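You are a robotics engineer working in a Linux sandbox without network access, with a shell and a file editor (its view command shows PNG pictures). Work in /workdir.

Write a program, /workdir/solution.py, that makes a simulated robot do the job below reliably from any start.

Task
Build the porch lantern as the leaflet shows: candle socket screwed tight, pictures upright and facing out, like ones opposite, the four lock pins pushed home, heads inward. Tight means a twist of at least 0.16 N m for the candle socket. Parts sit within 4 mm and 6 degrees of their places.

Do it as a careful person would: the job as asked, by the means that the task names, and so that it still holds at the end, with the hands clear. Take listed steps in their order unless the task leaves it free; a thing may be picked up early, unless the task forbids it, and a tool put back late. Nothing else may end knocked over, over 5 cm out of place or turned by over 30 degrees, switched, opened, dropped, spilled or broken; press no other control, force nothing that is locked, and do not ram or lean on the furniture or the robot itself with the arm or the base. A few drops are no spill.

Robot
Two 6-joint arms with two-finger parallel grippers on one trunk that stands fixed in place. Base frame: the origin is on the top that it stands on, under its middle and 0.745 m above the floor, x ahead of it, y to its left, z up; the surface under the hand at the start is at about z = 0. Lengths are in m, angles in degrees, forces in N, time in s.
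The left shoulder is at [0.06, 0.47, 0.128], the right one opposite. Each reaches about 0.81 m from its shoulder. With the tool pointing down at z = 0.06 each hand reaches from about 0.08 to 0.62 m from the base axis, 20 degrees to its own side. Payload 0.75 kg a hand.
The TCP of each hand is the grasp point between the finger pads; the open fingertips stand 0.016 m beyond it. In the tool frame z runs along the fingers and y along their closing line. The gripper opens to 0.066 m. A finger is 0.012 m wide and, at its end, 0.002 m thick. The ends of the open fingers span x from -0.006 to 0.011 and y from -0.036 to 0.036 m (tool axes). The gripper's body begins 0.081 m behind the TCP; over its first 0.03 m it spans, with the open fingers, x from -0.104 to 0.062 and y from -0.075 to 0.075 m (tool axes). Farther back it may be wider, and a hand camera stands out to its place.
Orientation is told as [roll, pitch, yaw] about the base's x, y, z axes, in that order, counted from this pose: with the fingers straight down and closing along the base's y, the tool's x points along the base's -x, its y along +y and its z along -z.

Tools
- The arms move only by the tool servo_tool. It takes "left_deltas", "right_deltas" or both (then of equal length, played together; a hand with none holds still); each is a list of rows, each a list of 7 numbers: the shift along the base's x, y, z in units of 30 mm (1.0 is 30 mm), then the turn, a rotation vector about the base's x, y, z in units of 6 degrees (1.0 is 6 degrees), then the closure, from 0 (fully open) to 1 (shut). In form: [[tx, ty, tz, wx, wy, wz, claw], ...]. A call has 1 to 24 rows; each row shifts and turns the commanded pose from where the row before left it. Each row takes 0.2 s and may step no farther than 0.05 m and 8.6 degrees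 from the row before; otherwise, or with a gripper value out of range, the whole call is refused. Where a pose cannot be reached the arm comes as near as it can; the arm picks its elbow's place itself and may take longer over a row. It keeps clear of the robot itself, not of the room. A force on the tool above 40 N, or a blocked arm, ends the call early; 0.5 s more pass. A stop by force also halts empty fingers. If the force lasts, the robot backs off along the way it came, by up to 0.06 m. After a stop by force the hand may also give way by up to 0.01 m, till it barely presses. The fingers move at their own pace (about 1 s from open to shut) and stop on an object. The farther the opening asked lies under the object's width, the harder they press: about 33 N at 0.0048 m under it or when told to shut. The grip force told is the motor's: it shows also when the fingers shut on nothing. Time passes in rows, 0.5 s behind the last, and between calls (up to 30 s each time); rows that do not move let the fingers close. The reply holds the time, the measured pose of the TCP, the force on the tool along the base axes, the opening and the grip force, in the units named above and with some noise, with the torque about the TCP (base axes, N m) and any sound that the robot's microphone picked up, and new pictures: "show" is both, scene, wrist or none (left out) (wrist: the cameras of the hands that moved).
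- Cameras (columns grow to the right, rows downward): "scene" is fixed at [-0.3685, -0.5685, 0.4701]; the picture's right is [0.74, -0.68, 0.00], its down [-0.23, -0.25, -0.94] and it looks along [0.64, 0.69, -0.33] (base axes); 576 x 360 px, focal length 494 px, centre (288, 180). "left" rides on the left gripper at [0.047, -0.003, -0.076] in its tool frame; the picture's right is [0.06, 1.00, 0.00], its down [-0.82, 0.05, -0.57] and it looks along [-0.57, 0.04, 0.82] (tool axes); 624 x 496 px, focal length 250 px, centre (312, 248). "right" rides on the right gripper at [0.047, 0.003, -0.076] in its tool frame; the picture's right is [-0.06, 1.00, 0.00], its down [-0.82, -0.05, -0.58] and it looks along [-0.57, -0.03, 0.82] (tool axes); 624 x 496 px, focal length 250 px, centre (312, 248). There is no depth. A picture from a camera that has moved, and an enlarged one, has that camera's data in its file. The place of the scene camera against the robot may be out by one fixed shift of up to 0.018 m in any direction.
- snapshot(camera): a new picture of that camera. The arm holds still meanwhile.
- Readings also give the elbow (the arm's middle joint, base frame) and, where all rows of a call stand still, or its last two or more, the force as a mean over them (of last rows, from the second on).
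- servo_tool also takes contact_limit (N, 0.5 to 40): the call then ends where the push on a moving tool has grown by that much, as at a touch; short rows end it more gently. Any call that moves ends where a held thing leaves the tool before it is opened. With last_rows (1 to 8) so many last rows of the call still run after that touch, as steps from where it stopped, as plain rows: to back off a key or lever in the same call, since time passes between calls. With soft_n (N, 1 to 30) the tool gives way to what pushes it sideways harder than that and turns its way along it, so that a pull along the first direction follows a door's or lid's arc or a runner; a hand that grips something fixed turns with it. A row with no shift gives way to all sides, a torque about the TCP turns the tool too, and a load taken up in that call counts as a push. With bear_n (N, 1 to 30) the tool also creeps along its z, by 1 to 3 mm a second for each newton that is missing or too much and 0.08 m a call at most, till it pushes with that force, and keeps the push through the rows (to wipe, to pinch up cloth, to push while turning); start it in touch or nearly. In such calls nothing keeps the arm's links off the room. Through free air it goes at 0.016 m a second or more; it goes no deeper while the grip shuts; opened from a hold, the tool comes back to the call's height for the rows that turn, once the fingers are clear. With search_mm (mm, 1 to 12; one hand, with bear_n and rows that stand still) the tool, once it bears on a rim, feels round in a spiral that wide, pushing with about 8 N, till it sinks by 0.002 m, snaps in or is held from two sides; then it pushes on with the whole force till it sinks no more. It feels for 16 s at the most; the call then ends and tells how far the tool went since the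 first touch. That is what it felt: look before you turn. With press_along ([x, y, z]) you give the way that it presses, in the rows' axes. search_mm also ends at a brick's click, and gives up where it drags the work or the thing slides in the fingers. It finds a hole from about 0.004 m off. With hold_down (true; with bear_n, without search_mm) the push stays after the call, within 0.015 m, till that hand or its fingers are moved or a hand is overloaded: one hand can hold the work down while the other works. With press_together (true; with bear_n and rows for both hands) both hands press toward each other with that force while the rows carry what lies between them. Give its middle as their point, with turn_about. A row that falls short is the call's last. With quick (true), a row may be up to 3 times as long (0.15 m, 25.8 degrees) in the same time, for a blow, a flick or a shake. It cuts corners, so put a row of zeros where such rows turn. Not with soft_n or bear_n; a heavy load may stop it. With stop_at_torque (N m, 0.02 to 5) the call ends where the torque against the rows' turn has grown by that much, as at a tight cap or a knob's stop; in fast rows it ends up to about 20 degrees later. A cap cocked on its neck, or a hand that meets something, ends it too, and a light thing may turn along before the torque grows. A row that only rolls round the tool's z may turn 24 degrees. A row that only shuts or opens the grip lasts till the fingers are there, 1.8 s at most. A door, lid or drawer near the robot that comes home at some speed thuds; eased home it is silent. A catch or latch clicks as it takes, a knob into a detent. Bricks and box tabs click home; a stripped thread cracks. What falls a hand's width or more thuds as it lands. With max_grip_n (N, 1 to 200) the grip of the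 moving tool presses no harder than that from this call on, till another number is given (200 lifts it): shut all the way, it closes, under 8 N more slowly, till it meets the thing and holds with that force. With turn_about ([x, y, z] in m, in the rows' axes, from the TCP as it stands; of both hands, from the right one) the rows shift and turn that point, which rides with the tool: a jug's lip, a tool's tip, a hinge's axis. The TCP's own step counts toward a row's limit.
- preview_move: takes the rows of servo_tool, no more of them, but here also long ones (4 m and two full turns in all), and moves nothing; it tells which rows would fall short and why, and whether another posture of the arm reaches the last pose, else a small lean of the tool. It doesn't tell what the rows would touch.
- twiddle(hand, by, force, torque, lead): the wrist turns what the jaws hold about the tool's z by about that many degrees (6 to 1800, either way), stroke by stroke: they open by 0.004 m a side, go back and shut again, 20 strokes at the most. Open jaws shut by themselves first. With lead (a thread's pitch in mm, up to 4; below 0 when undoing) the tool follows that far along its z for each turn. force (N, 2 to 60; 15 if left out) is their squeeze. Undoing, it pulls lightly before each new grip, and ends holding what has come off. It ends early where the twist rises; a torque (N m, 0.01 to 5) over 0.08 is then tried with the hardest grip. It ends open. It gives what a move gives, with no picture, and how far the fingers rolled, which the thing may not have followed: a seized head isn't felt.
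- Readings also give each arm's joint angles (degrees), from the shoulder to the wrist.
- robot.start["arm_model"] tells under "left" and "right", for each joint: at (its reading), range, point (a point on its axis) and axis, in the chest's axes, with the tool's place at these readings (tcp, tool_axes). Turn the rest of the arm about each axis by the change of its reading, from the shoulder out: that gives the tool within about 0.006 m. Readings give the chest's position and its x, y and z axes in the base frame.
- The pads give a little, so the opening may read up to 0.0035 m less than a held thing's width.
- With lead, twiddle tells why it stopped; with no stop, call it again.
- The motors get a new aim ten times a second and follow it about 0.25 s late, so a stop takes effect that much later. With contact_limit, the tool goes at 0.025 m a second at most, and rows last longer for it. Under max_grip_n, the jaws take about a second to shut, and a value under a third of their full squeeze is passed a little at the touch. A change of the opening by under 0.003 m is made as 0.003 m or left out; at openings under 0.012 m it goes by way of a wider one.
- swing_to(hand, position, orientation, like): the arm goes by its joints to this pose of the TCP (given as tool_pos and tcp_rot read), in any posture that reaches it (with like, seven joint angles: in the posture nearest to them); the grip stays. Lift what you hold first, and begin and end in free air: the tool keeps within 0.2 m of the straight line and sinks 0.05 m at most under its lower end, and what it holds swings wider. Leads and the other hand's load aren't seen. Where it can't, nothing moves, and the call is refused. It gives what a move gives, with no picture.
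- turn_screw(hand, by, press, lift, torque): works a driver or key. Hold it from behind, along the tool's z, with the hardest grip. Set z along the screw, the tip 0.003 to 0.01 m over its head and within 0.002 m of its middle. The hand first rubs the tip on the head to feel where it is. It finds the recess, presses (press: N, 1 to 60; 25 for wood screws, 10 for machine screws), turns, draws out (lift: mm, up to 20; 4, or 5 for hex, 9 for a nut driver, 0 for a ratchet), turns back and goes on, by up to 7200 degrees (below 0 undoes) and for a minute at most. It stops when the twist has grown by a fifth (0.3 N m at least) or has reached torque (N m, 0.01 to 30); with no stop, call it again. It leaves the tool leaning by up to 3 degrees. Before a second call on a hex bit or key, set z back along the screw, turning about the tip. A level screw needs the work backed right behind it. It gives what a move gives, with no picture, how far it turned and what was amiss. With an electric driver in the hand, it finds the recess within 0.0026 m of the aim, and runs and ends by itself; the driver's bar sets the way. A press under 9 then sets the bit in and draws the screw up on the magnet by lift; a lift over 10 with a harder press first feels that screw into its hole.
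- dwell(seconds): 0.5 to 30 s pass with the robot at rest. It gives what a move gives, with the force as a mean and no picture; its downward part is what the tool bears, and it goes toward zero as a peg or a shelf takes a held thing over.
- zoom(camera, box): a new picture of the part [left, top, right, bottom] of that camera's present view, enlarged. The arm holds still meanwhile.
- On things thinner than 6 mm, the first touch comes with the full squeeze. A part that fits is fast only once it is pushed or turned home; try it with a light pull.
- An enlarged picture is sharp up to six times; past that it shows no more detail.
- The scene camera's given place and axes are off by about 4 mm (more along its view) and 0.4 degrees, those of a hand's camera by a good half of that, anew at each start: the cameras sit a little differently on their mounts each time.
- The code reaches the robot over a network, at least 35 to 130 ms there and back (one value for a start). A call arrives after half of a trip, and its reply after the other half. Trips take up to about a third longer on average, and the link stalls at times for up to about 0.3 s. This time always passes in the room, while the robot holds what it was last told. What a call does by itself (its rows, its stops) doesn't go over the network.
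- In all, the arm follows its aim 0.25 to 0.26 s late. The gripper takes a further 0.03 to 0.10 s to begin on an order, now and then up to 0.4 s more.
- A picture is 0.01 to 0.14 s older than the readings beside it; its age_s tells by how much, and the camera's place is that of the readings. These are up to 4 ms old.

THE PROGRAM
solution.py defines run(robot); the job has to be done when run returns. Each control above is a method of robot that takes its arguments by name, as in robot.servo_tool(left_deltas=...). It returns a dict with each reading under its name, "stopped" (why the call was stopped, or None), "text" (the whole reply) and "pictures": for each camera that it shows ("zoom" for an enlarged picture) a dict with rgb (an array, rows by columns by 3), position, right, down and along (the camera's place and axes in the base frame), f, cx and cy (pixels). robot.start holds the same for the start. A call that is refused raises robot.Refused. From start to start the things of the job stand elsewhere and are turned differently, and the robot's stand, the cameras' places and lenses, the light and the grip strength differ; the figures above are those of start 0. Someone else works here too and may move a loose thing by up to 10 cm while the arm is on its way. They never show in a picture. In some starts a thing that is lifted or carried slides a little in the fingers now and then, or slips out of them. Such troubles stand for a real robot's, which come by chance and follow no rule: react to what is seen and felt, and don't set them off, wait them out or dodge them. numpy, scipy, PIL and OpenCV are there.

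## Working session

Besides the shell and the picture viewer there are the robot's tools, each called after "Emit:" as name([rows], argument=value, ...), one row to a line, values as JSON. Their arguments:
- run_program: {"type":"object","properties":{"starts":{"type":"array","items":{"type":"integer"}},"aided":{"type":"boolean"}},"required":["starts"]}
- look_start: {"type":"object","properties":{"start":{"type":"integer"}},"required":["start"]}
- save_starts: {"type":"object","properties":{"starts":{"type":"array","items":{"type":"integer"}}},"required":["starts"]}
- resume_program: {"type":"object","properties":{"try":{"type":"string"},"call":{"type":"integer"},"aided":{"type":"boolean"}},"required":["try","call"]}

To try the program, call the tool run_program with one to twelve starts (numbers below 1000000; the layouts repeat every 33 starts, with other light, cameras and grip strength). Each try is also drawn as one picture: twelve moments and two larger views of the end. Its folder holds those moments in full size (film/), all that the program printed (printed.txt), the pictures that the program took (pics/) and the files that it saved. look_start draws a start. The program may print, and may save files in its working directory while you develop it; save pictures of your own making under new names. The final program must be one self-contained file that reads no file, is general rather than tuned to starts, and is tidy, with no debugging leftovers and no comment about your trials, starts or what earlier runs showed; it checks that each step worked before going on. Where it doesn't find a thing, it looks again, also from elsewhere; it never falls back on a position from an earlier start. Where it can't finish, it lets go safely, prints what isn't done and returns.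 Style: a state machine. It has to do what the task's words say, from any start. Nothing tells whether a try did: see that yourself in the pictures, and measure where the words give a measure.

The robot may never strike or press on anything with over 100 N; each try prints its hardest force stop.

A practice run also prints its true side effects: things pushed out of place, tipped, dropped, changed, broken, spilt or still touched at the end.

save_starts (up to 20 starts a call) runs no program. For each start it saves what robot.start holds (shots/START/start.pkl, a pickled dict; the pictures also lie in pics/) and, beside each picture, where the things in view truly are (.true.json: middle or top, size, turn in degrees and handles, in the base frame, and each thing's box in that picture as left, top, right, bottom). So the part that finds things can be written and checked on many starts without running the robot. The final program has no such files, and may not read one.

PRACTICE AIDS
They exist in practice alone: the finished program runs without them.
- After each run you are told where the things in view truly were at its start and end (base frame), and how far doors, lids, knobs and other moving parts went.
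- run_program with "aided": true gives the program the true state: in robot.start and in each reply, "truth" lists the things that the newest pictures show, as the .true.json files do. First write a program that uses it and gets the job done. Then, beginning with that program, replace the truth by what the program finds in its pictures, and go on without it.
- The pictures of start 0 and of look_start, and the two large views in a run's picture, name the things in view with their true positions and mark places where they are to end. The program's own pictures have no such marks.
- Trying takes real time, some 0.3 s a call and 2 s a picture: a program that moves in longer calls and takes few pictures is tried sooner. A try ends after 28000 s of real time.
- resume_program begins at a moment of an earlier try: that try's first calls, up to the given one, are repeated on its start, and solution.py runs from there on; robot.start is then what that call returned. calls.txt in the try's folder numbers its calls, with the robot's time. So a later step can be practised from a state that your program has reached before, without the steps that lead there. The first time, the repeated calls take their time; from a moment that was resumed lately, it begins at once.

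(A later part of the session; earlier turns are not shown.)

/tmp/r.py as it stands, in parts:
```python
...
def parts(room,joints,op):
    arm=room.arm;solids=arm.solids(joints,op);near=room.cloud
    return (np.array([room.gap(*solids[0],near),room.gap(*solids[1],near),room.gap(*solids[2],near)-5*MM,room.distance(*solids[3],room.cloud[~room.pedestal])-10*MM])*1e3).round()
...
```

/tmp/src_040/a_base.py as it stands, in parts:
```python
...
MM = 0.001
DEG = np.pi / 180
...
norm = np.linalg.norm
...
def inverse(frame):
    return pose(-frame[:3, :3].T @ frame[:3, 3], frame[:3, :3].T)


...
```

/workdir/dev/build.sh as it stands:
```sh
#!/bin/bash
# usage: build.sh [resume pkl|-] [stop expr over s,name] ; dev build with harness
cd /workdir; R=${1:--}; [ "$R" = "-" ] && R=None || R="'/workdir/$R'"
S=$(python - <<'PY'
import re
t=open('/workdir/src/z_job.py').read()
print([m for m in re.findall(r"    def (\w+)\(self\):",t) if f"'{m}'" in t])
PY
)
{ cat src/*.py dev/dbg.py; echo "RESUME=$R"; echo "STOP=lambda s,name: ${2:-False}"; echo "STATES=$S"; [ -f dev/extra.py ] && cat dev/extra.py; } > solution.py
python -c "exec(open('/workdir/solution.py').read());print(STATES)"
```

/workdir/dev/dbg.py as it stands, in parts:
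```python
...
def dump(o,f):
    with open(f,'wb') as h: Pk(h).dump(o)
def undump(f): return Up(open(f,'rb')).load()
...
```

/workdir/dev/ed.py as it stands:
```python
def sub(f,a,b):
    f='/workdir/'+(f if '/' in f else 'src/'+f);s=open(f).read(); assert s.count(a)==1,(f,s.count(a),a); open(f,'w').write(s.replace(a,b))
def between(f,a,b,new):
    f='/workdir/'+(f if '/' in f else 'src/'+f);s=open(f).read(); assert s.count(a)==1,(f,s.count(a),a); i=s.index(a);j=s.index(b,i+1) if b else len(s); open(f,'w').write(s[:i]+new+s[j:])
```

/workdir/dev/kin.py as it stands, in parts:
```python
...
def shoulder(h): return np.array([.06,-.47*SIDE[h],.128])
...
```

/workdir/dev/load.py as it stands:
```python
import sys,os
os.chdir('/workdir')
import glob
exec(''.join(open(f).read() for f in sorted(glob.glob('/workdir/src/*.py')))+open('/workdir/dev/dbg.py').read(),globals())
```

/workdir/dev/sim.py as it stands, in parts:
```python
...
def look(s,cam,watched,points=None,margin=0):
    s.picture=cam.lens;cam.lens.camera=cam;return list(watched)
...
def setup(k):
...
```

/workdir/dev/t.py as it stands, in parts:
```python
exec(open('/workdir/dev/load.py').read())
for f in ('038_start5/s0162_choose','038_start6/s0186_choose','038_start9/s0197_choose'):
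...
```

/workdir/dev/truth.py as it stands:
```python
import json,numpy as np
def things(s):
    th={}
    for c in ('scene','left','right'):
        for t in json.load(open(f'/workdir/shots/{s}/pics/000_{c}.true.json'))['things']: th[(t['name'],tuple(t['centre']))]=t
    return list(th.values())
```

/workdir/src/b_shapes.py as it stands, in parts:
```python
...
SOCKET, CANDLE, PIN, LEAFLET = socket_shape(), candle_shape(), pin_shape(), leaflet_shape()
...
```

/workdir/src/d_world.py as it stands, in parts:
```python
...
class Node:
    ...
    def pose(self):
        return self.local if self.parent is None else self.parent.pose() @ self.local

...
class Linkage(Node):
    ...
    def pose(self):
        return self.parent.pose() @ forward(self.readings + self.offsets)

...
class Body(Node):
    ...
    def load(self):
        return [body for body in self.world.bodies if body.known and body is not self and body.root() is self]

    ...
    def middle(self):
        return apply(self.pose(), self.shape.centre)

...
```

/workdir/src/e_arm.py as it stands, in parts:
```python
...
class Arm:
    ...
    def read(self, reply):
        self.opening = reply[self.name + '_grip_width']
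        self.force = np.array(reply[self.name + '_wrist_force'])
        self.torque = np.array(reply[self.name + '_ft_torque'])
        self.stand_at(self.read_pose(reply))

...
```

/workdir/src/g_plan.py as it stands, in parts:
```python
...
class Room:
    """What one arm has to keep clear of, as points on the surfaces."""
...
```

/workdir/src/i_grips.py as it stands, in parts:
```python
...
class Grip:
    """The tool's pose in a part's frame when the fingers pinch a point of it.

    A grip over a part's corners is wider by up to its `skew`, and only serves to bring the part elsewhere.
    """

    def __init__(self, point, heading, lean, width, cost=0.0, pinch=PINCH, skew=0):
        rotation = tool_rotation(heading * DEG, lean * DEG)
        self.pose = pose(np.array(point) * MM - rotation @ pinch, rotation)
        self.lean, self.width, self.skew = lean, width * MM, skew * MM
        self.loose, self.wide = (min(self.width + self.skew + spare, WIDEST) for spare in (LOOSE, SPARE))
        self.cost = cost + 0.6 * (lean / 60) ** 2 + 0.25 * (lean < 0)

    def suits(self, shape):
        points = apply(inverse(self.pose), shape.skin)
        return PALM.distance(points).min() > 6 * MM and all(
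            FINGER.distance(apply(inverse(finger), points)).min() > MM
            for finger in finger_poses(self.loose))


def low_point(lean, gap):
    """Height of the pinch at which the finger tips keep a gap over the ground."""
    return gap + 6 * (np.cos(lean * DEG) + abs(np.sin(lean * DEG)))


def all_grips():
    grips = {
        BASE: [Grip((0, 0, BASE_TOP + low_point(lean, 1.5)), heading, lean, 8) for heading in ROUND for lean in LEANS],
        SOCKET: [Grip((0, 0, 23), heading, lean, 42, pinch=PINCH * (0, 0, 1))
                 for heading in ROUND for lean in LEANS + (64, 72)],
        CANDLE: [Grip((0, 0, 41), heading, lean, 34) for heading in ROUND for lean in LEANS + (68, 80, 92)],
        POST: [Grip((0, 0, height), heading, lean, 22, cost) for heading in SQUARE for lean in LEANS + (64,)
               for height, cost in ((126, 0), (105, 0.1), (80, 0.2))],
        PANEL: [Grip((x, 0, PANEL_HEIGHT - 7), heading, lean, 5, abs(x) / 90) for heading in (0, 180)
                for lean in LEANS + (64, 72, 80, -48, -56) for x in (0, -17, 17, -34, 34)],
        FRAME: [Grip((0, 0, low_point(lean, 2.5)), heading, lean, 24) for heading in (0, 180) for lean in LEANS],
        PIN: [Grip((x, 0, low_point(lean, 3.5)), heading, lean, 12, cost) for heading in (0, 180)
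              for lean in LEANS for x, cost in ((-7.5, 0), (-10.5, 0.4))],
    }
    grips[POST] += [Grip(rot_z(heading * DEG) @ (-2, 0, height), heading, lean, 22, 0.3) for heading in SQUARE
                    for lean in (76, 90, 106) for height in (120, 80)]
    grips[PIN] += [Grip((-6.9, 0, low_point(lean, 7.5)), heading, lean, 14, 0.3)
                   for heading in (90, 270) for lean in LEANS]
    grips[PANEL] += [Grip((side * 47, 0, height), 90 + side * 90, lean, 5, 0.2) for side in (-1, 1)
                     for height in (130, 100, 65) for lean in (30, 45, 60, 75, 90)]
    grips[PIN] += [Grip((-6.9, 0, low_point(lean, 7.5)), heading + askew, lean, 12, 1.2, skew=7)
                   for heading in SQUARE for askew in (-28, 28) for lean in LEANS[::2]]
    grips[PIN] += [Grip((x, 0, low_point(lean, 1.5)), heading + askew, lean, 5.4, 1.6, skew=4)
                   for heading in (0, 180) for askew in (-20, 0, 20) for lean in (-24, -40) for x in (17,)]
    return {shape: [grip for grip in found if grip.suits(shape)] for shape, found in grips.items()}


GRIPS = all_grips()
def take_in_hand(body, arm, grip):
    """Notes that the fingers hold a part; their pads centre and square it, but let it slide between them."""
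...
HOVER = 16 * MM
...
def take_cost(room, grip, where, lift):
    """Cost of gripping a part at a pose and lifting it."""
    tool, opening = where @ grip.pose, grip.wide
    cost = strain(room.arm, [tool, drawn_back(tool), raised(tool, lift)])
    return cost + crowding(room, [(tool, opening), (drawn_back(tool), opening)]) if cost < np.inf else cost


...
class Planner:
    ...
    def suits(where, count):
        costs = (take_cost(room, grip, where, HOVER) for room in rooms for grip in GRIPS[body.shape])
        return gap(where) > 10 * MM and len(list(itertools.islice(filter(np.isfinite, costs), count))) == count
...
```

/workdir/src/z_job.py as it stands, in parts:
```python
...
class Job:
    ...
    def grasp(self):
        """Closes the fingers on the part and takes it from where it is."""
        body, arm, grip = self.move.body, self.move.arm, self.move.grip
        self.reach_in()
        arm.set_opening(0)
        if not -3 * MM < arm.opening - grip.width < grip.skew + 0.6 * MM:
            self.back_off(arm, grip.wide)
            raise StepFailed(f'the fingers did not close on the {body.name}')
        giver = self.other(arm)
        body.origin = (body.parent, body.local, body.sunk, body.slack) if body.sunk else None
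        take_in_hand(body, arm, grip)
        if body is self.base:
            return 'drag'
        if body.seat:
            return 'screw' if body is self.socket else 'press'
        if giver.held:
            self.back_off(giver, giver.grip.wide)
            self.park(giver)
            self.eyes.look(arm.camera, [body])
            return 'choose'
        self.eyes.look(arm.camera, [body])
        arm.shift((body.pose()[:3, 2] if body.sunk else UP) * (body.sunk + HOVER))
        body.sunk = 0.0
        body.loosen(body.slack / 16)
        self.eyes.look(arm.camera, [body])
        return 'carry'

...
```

```bash
cd /workdir; cat > /tmp/cal.py <<'EOF'
exec(open('/workdir/dev/load.py').read())
import glob,pickle
C=[]
for r in sorted(glob.glob('/workdir/runs/04[0]_start*')+glob.glob('/workdir/runs/039_start*')):
    fs=sorted(glob.glob(r+'/s*_choose.pkl'))
    try:
        job,n,pic=undump(fs[-1])
        for a in job.world.arms: C.append((inverse(a.nominal)@a.shoulder.local,a.linkage.offsets.copy()))
    except Exception as e: print(r,repr(e))
pickle.dump(C,open('/tmp/cals.pkl','wb'));print(len(C));print(np.std([c[1] for c in C],0)/DEG,np.std([c[0][:3,3] for c in C],0))
EOF
OMP_NUM_THREADS=1 python /tmp/cal.py
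cat > /tmp/t2.py <<'EOF'
import sys;sys.argv=['x']
__name__='m'
exec(open('/workdir/dev/sim.py').read())
C=pickle.load(open('/tmp/cals.pkl','rb'))
n0=len(GRIPS[PIN])
EX=[(x,h,a,l) for x in (15,19) for h in (0,) for a in (-40,-20,0,20,40) for l in (-32,-48,-60)]
more=[Grip((x,0,low_point(l,1.5)),h+a,l,5.4,1.6,skew=4) for x,h,a,l in EX]
EX=[e for e,g in zip(EX,more) if g.suits(PIN)];more=[g for g in more if g.suits(PIN)]
print(n0,len(more))
for k in (29,22,27,28,4,1):
    job=setup(k);a=job.left
    b=min(job.pins,key=lambda p:norm(p.middle()[:2]-(.06,.47)))
    res=[];cnt=collections.Counter()
    for sh,off in C:
        a.shoulder.local=a.nominal@sh;a.linkage.offsets=off
        room=Room(a,[b,*job.world.arms,*job.parts[:-4]],slack=7*MM)
        ok=[take_cost(room,g,b.pose(),HOVER)<np.inf for g in GRIPS[PIN]+more]
        res.append((sum(o for o,g in zip(ok[:n0],GRIPS[PIN]) if g.width>.008),sum(ok[:n0]),sum(ok[n0:])))
        if res[-1][0]==0: cnt.update(e for e,o in zip(EX,ok[n0:]) if o)
    res=np.array(res);print(k,'none by head',(res[:,0]==0).sum(),'none now',(res[:,1]==0).sum(),'none with more',(res[:,1]+res[:,2]==0).sum(),'of',len(res),cnt.most_common(8),flush=True)
EOF
OMP_NUM_THREADS=1 python /tmp/t2.py
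```

```text
48
[0.82 0.23 0.31 2.46 1.25 2.17] [0. 0. 0.]
142 23
29 none by head 48 none now 3 none with more 0 of 48 [((19, 0, 40, -32), 48), ((15, 0, 40, -32), 47), ((19, 0, 20, -32), 46), ((15, 0, 20, -32), 43), ((19, 0, 0, -32), 19), ((15, 0, 0, -32), 6)]
22 none by head 0 none now 0 none with more 0 of 48 []
27 none by head 1 none now 1 none with more 1 of 48 []
28 none by head 0 none now 0 none with more 0 of 48 []
4 none by head 0 none now 0 none with more 0 of 48 []
1 none by head 0 none now 0 none with more 0 of 48 []
```

```bash
cd /workdir; cat > /tmp/e3.py <<'EOF'
exec(open('dev/ed.py').read())
between('i_grips.py',"    grips[PIN] += [Grip((x, 0, low_point(lean, 1.5))","    return {shape","    grips[PIN] += shank_grips(0, -32) + shank_grips(180, 32)\n")
sub('i_grips.py',"def all_grips():",'''def shank_grips(heading, lean):
    """Grips for a pin whose head is out of reach; taken askew, it turns square to the pads."""
    grips = [Grip((18, 0, low_point(lean, 1.5)), heading + askew, lean, 5.4, 1.6 + abs(askew) / 100, skew=4)
             for askew in (0, -18, 18, -36, 36)]
    for grip in grips:
        grip.settled = grips[0]
    return grips


def all_grips():''')
sub('i_grips.py',"        self.cost = cost + 0.6 * (lean / 60) ** 2 + 0.25 * (lean < 0)\n","        self.cost, self.settled = cost + 0.6 * (lean / 60) ** 2 + 0.25 * (lean < 0), self\n")
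sub('i_grips.py',"only serves to bring the part elsewhere.\n","only serves to bring the part elsewhere.\n    Once the fingers have closed, the part is held in the grip `settled`.\n")
sub('z_job.py',"        take_in_hand(body, arm, grip)\n","        take_in_hand(body, arm, grip.settled)\n")
sub('z_job.py',"""        self.eyes.look(arm.camera, [body])
        return 'carry'
""","""        self.eyes.look(arm.camera, [body])
        return 'carry' if arm.grip is grip else 'choose'
""")
EOF
python /tmp/e3.py; python dev/lint.py | tail -3; sed -i 's/^EX=\[(x.*/EX=[]/' /tmp/t2.py; sed -i 's/(29,22,27,28,4,1)/(29,27)/' /tmp/t2.py; OMP_NUM_THREADS=1 python /tmp/t2.py; (OMP_NUM_THREADS=1 python dev/sim.py "[29]" & OMP_NUM_THREADS=1 python dev/sim.py "[27]"; wait)
```

```text
unknown attrs {'Refused', 'Counter', 'equations', 'simplices', 'start'}
never read {'__len__'}
long lines 0 lines 2904
144 0
29 none by head 48 none now 0 none with more 0 of 48 []
27 none by head 1 none now 1 none with more 1 of 48 []
27 OK ?pin3 socket:l0 candle:l0 post0:l0 post2:l0 post1:l0 post3:l0 panel0:l40s32 panel2:r75> panel2:l8 panel1:l40s40 panel3:r90> panel3:l32 frame:l0 pin3:l8s17 pin3:l0P pin0:l24s17 pin0:l0P pin2:l-32s17 pin2:l0P pin1:l-40s17 pin1:l0P | 1048 calls 146s 120MB
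29 OK candle:l0T base:l8T socket:r0T socket:l0 candle:l0 post1:l32 post2:l24 post0:l0 post3:l0 panel2:r30> panel2:l48 panel0:r0> panel0:l60 panel1:r40s32 panel3:r8> panel3:l75 panel3:r48 frame:l16 pin0:l0T pin0:r16s12 pin0:l-24P pin2:l0T pin2:l16s12 pin2:r32P pin3:l16s12 pin3:l16P pin1:l-32kT pin1:l8s12 BLIND0.12/0.28@align pin1:l0P | 1301 calls 200s 120MB
```

```bash
cd /workdir; cat dev/dbg.py | cut -c1-220; ls dev/extra.py 2>/dev/null
```

```text
# ================= dev harness =================
import pickle,io,os,time,traceback,sys
cv2.setNumThreads(1)
np.set_printoptions(precision=2,suppress=True,linewidth=200)
UNREAD_PANEL=PANEL.plain
G=globals();D=dict(n=0,pic=0,job=None,truth=None,t=0,t0=time.time())
class Pk(pickle.Pickler):
    def persistent_id(s,o):
        if isinstance(o,(Shape,Pattern)) or (isinstance(o,type) and G.get(o.__name__) is o):
            for k,v in G.items():
                if v is o: return k
            for k,v in enumerate(PATTERNS):
                if v is o: return 'PATTERNS[%d]'%k
                if v.shape is o: return 'PATTERNS[%d].shape'%k
        if isinstance(o,Picture): return 'None'
        if isinstance(o,Grip):
            for sh,gs in GRIPS.items():
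                if o in gs: return 'GRIPS[%s][%d]'%(s.persistent_id(sh),gs.index(o))
        if o is D.get('robot',D): return 'D.get("robot")'
class Up(pickle.Unpickler):
    def persistent_load(s,k): return eval(k,G)
def dump(o,f):
    with open(f,'wb') as h: Pk(h).dump(o)
def undump(f): return Up(open(f,'rb')).load()
def log(*a):
    if D.get('robot') is None: return print(f"[{D['n']} p{D['pic']}]",*a,flush=True)
    with open('log.txt','a') as h: print(f"[{D['n']} p{D['pic']} {D['t']:.0f}s]",*a,file=h)
def say(*a): log(*a);print(f"[{D['n']} {D['t']:.0f}s]",*a,flush=True)
def six(v): return np.r_[v[:3]*1e3,v[3:]/DEG].round(1)
def nm(b): return b.name.replace(' ','')+(str([x for x in b.world.bodies if x.name==b.name].index(b)) if b.name in('post','panel','pin') else '')
def wrap(cls,name):
    old=getattr(cls,name)
    def deco(f): setattr(cls,name,lambda *a,**k: f(old,*a,**k))
    return deco
def overlay(p):
    if not hasattr(p,'im'): p.im=cv2.resize((255*(p.rgb[:,:,::-1]/255.)**.75).astype(np.uint8),None,fx=1.5,fy=1.5,interpolation=cv2.INTER_CUBIC)
    return p.im
def show(im,fit,s=1.5):
    for u,n,m in zip(fit.samples.pixels,fit.samples.normals,fit.matches):
        t=np.array([n[1],-n[0]])*1.5;a,b=((u-t+.5)*s-.5)*16,((u+t+.5)*s-.5)*16
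        cv2.line(im,tuple(a.astype(int)),tuple(b.astype(int)),(0 if fit.good else 255,int(255*min(1,2*m)),int(255*min(1,2-2*m))),1,cv2.LINE_AA,4)
@wrap(Link,'call')
def _(old,s,name,**k):
    D['n']+=1;r=old(s,name,**k);D['t']=r.get('time',D['t']);D['reply']=r
    if r.get('truth'): D['truth']=r['truth']
    if r['stopped']: log('STOPPED',name,r['stopped'])
    snd=[l for l in r['text'].split('\n') if l.strip() and not l.startswith(('left_','right_','time','chest','stopped','left joints allow','right joints allow')) and 'stops so far' not in l and name not in('zoom','snapsh
    if snd: log(snd)
    return r
@wrap(Eyes,'shoot')
def _(old,s,*a,**k):
    p=old(s,*a,**k)
    if p is not None:
        D['pic']+=1;p.id=D['pic'];ok,enc=cv2.imencode('.png',p.rgb)
        dump((s.world,p.camera,dict(f=p.focal,cx=p.centre[0]+.5,cy=p.centre[1]+.5),enc),f'w{p.id:03d}.pkl');cv2.imwrite(f'o{p.id:03d}.jpg',overlay(p))
    return p
@wrap(World,'fit')
def _(old,s,p,b,*a,**k):
    e=inverse(p.camera.pose())@b.pose();f=old(s,p,b,*a,**k)
    if f:
        D.setdefault('fits',[]).append(f"{'G' if k.get('load') else ''}{nm(b)} {f.count} {f.support:.2f} s{f.surprise:.1f}{'' if f.good else ' BAD'} {norm((f.relative-e)[:3]@np.r_[f.samples.points.mean(0),1])*1e3:.1f}")
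        if not D.get('inm'): log(p.camera.name,'fit',D['fits'].pop())
        if not k.get('load'): show(overlay(p),f)
        if hasattr(p,'id'): cv2.imwrite(f'o{p.id:03d}.jpg',overlay(p))
    return f
@wrap(World,'measure')
def _(old,s,p,*a,**k):
    D['inm']=1;D['fits']=[];r=old(s,p,*a,**k);D['inm']=0;log(f'o{getattr(p,"id",0):03d}',p.camera.name,'z%.1f'%(p.focal/p.camera.lens.focal),'|'.join(D['fits']));return r
@wrap(World,'track')
def _(old,s,p,b,*a):
    n=len(D.setdefault('fits',[]));r=old(s,p,b,*a)
    if r[1]: D['fits'][-1]+=' JUMP'
    else: del D['fits'][n+1:]
    return r
def reload_pic(f):
    w,cam,d,enc=undump(f);d['rgb']=cv2.imdecode(enc,1);return w,Picture(d,cam)
def report(job):
    for a in job.world.arms: log(a.name,'off',a.linkage.offsets/DEG,'sh',six(difference(a.nominal,a.shoulder.local)),'cam',six(difference(a.mount,a.camera.local)))
    log('; '.join(f"{nm(b)} {(b.middle()*1e3).round().astype(int)} {yaw_of(b.pose())/DEG:.0f}" if b.known else nm(b)+' ???' for b in job.world.bodies))
@wrap(Arm,'follow')
def _(old,s,path,*a,**k):
    s.lastlead=np.sign(path[-1]-([s.joints]+[p for p in path if p is not path[-1]])[-1])*k.get('free',True);r=old(s,path,*a,**k);s.lastlead=np.zeros(6);g=s.pose_at(path[-1]);rp=D['reply']
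    log(' mv',s.name[0],len(path),'' if k.get('free',True) else 'C','at',(s.pose()[:3,3]*1e3).round(1),'miss',((s.pose()-g)[:3,3]*1e3).round(1),(turn_vector(s.pose()@inverse(g))/DEG).round(1),'F',rp[s.name+'_wrist_force'
@wrap(Arm,'advance')
def _(old,s,goal,points,way,*a,**k):
    D['adv']=(s,apply(inverse(goal),points),points,way,[]);r=old(s,goal,points,way,*a,**k);o=D.pop('adv')[4]
    log(' adv',s.name[0],'left %.1f'%(r*1e3),'(lat|left|F)',' '.join(o),'rot',(turn_vector(s.pose()@inverse(goal))/DEG).round(1),'w',round(s.opening*1e3,1));return r
@wrap(Arm,'send')
def _(old,s,rows,**k):
    q0=s.joints;r=old(s,rows,**k)
    if 'adv' in D:
        _,ri,pt,way,o=D['adv'];e=pt-apply(s.pose(),ri);l=e@way;o.append('%.1f|%.1f|%.0f'%(norm(e-np.outer(l,way),axis=1).max()*1e3,l.mean()*1e3,-np.array(D['reply'][s.name+'_wrist_force'])@way))
    elif not r:
        with open('moves.txt','a') as h: print(s.side,int(bool(s.held)),len(rows),*np.r_[q0,s.joints,solve_joints(s.command),getattr(s,'lastlead',np.zeros(6))].round(5),file=h)
    return r
@wrap(Arm,'set_opening')
def _(old,s,o,**k):
    a=s.pose();r=old(s,o,**k);log(' grip',s.name[0],round(o*1e3,1),'->',round(s.opening*1e3,1),D['reply'][s.name+'_gripper_force'],'shift',((s.pose()-a)[:3,3]*1e3).round(1));return r
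def dm(m): return f"{nm(m.body)} {m.arm.name} grip{GRIPS[m.body.shape].index(m.grip) if m.grip in GRIPS[m.body.shape] else ''} lean{m.grip.lean} {(m.grip.pose[:3,3]*1e3).round()} -> {m.seat and (m.seat.home()[:3,3]*1e3).
@wrap(Planner,'best')
def _(old,s,*a,**k):
    t=time.process_time();r=old(s,*a,**k)
    if not D.get('quiet'): log('PLAN %.1f'%r[0],r[1] and dm(r[1]),'%.0fs'%(time.process_time()-t))
    return r
@wrap(Seat,'doubt')
def _(old,s,b):
    r=old(s,b);log(' doubt %.2f'%(norm(r)*1e3),'miss',((apply(b.pose(),s.keys)-s.targets())*1e3).round(1).tolist() if s.mates else '','inhand',six(difference(inverse(D['job'].move.grip.pose),b.local)));return r
DEFAULTS=dict(move=None,failures=0,setbacks=0,strokes=0)
@wrap(Arm,'twist')
def _(old,s):
    r=old(s);log(' twist %.3f j6 %.1f'%(r,s.joints[5]/DEG));return r
def upgrade(job):
    job.setbacks=0
    if 'PATCH' in G: PATCH(job)
@wrap(Job,'verify')
def _(old,s):
    b=s.move.body
    try: return old(s)
    finally:
        if b.seat: log('SEATED',nm(b),six(difference(b.seat.home(),b.pose())),'dd %.2f'%(b.seat.depth_doubt(b)*1e3),'fast',b.fast,'base',(s.base.pose()[:2,3]*1e3).round(1),'%.1f'%(yaw_of(s.base.pose())/DEG))
@wrap(Job,'feed')
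def _(old,s,*a,**k):
    r=old(s,*a,**k)
    if s.move.seat.mates and s.state=='insert' and k.get('guided'): s.move.seat.doubt(s.move.body)
    return r
@wrap(Job,'survey')
def _(old,s):
    try: return old(s)
    finally: report(s)
def run(robot):
    D['robot']=robot
    if RESUME:
        job,D['n'],D['pic']=undump(RESUME);job.link.robot=robot;upgrade(job)
    else: job=Job(robot)
    D['job']=job
    for name in STATES:
        @wrap(Job,name)
        def _(old,s,*a,name=name):
            if not a:
                dump((s,D['n'],D['pic']),f"s{D['n']:04d}_{name}.pkl");log('==',name,f"real {time.time()-D['t0']:.0f} cpu {time.process_time():.0f}")
                if name=='approach': log('MOVE',dm(s.move))
                if STOP(s,name): raise KeyboardInterrupt
            try: return old(s,*a)
            except StepFailed as e: log('FAILED',name,e);raise
            except ValueError: log('FAILED',traceback.format_exc());raise
    try: job.run()
    except KeyboardInterrupt: pass
    except Exception: log(traceback.format_exc());say(' '.join(l.strip() for l in traceback.format_exc().split('\n') if '^' not in l and '~' not in l)[-400:])
    report(job);dump((job,D['n'],D['pic']),'end.pkl');say(f"END {job.state} real {time.time()-D['t0']:.0f} cpu {time.process_time():.0f}")
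```

```bash
cd /workdir; rm -rf /tmp/src_042; cp -r src /tmp/src_042; dev/build.sh; df -h /workdir | tail -1; du -sh runs
```

```text
['calibrate', 'survey', 'study_finds', 'seek', 'study_posts', 'study_panels', 'choose', 'approach', 'grasp', 'drag', 'carry', 'align', 'insert', 'press', 'pinch', 'screw', 'regrip', 'release', 'verify', 'inspect', 'recover', 'give_up', 'finish']
/dev/vda        252G   23G   59G  29% /
22G	runs
```

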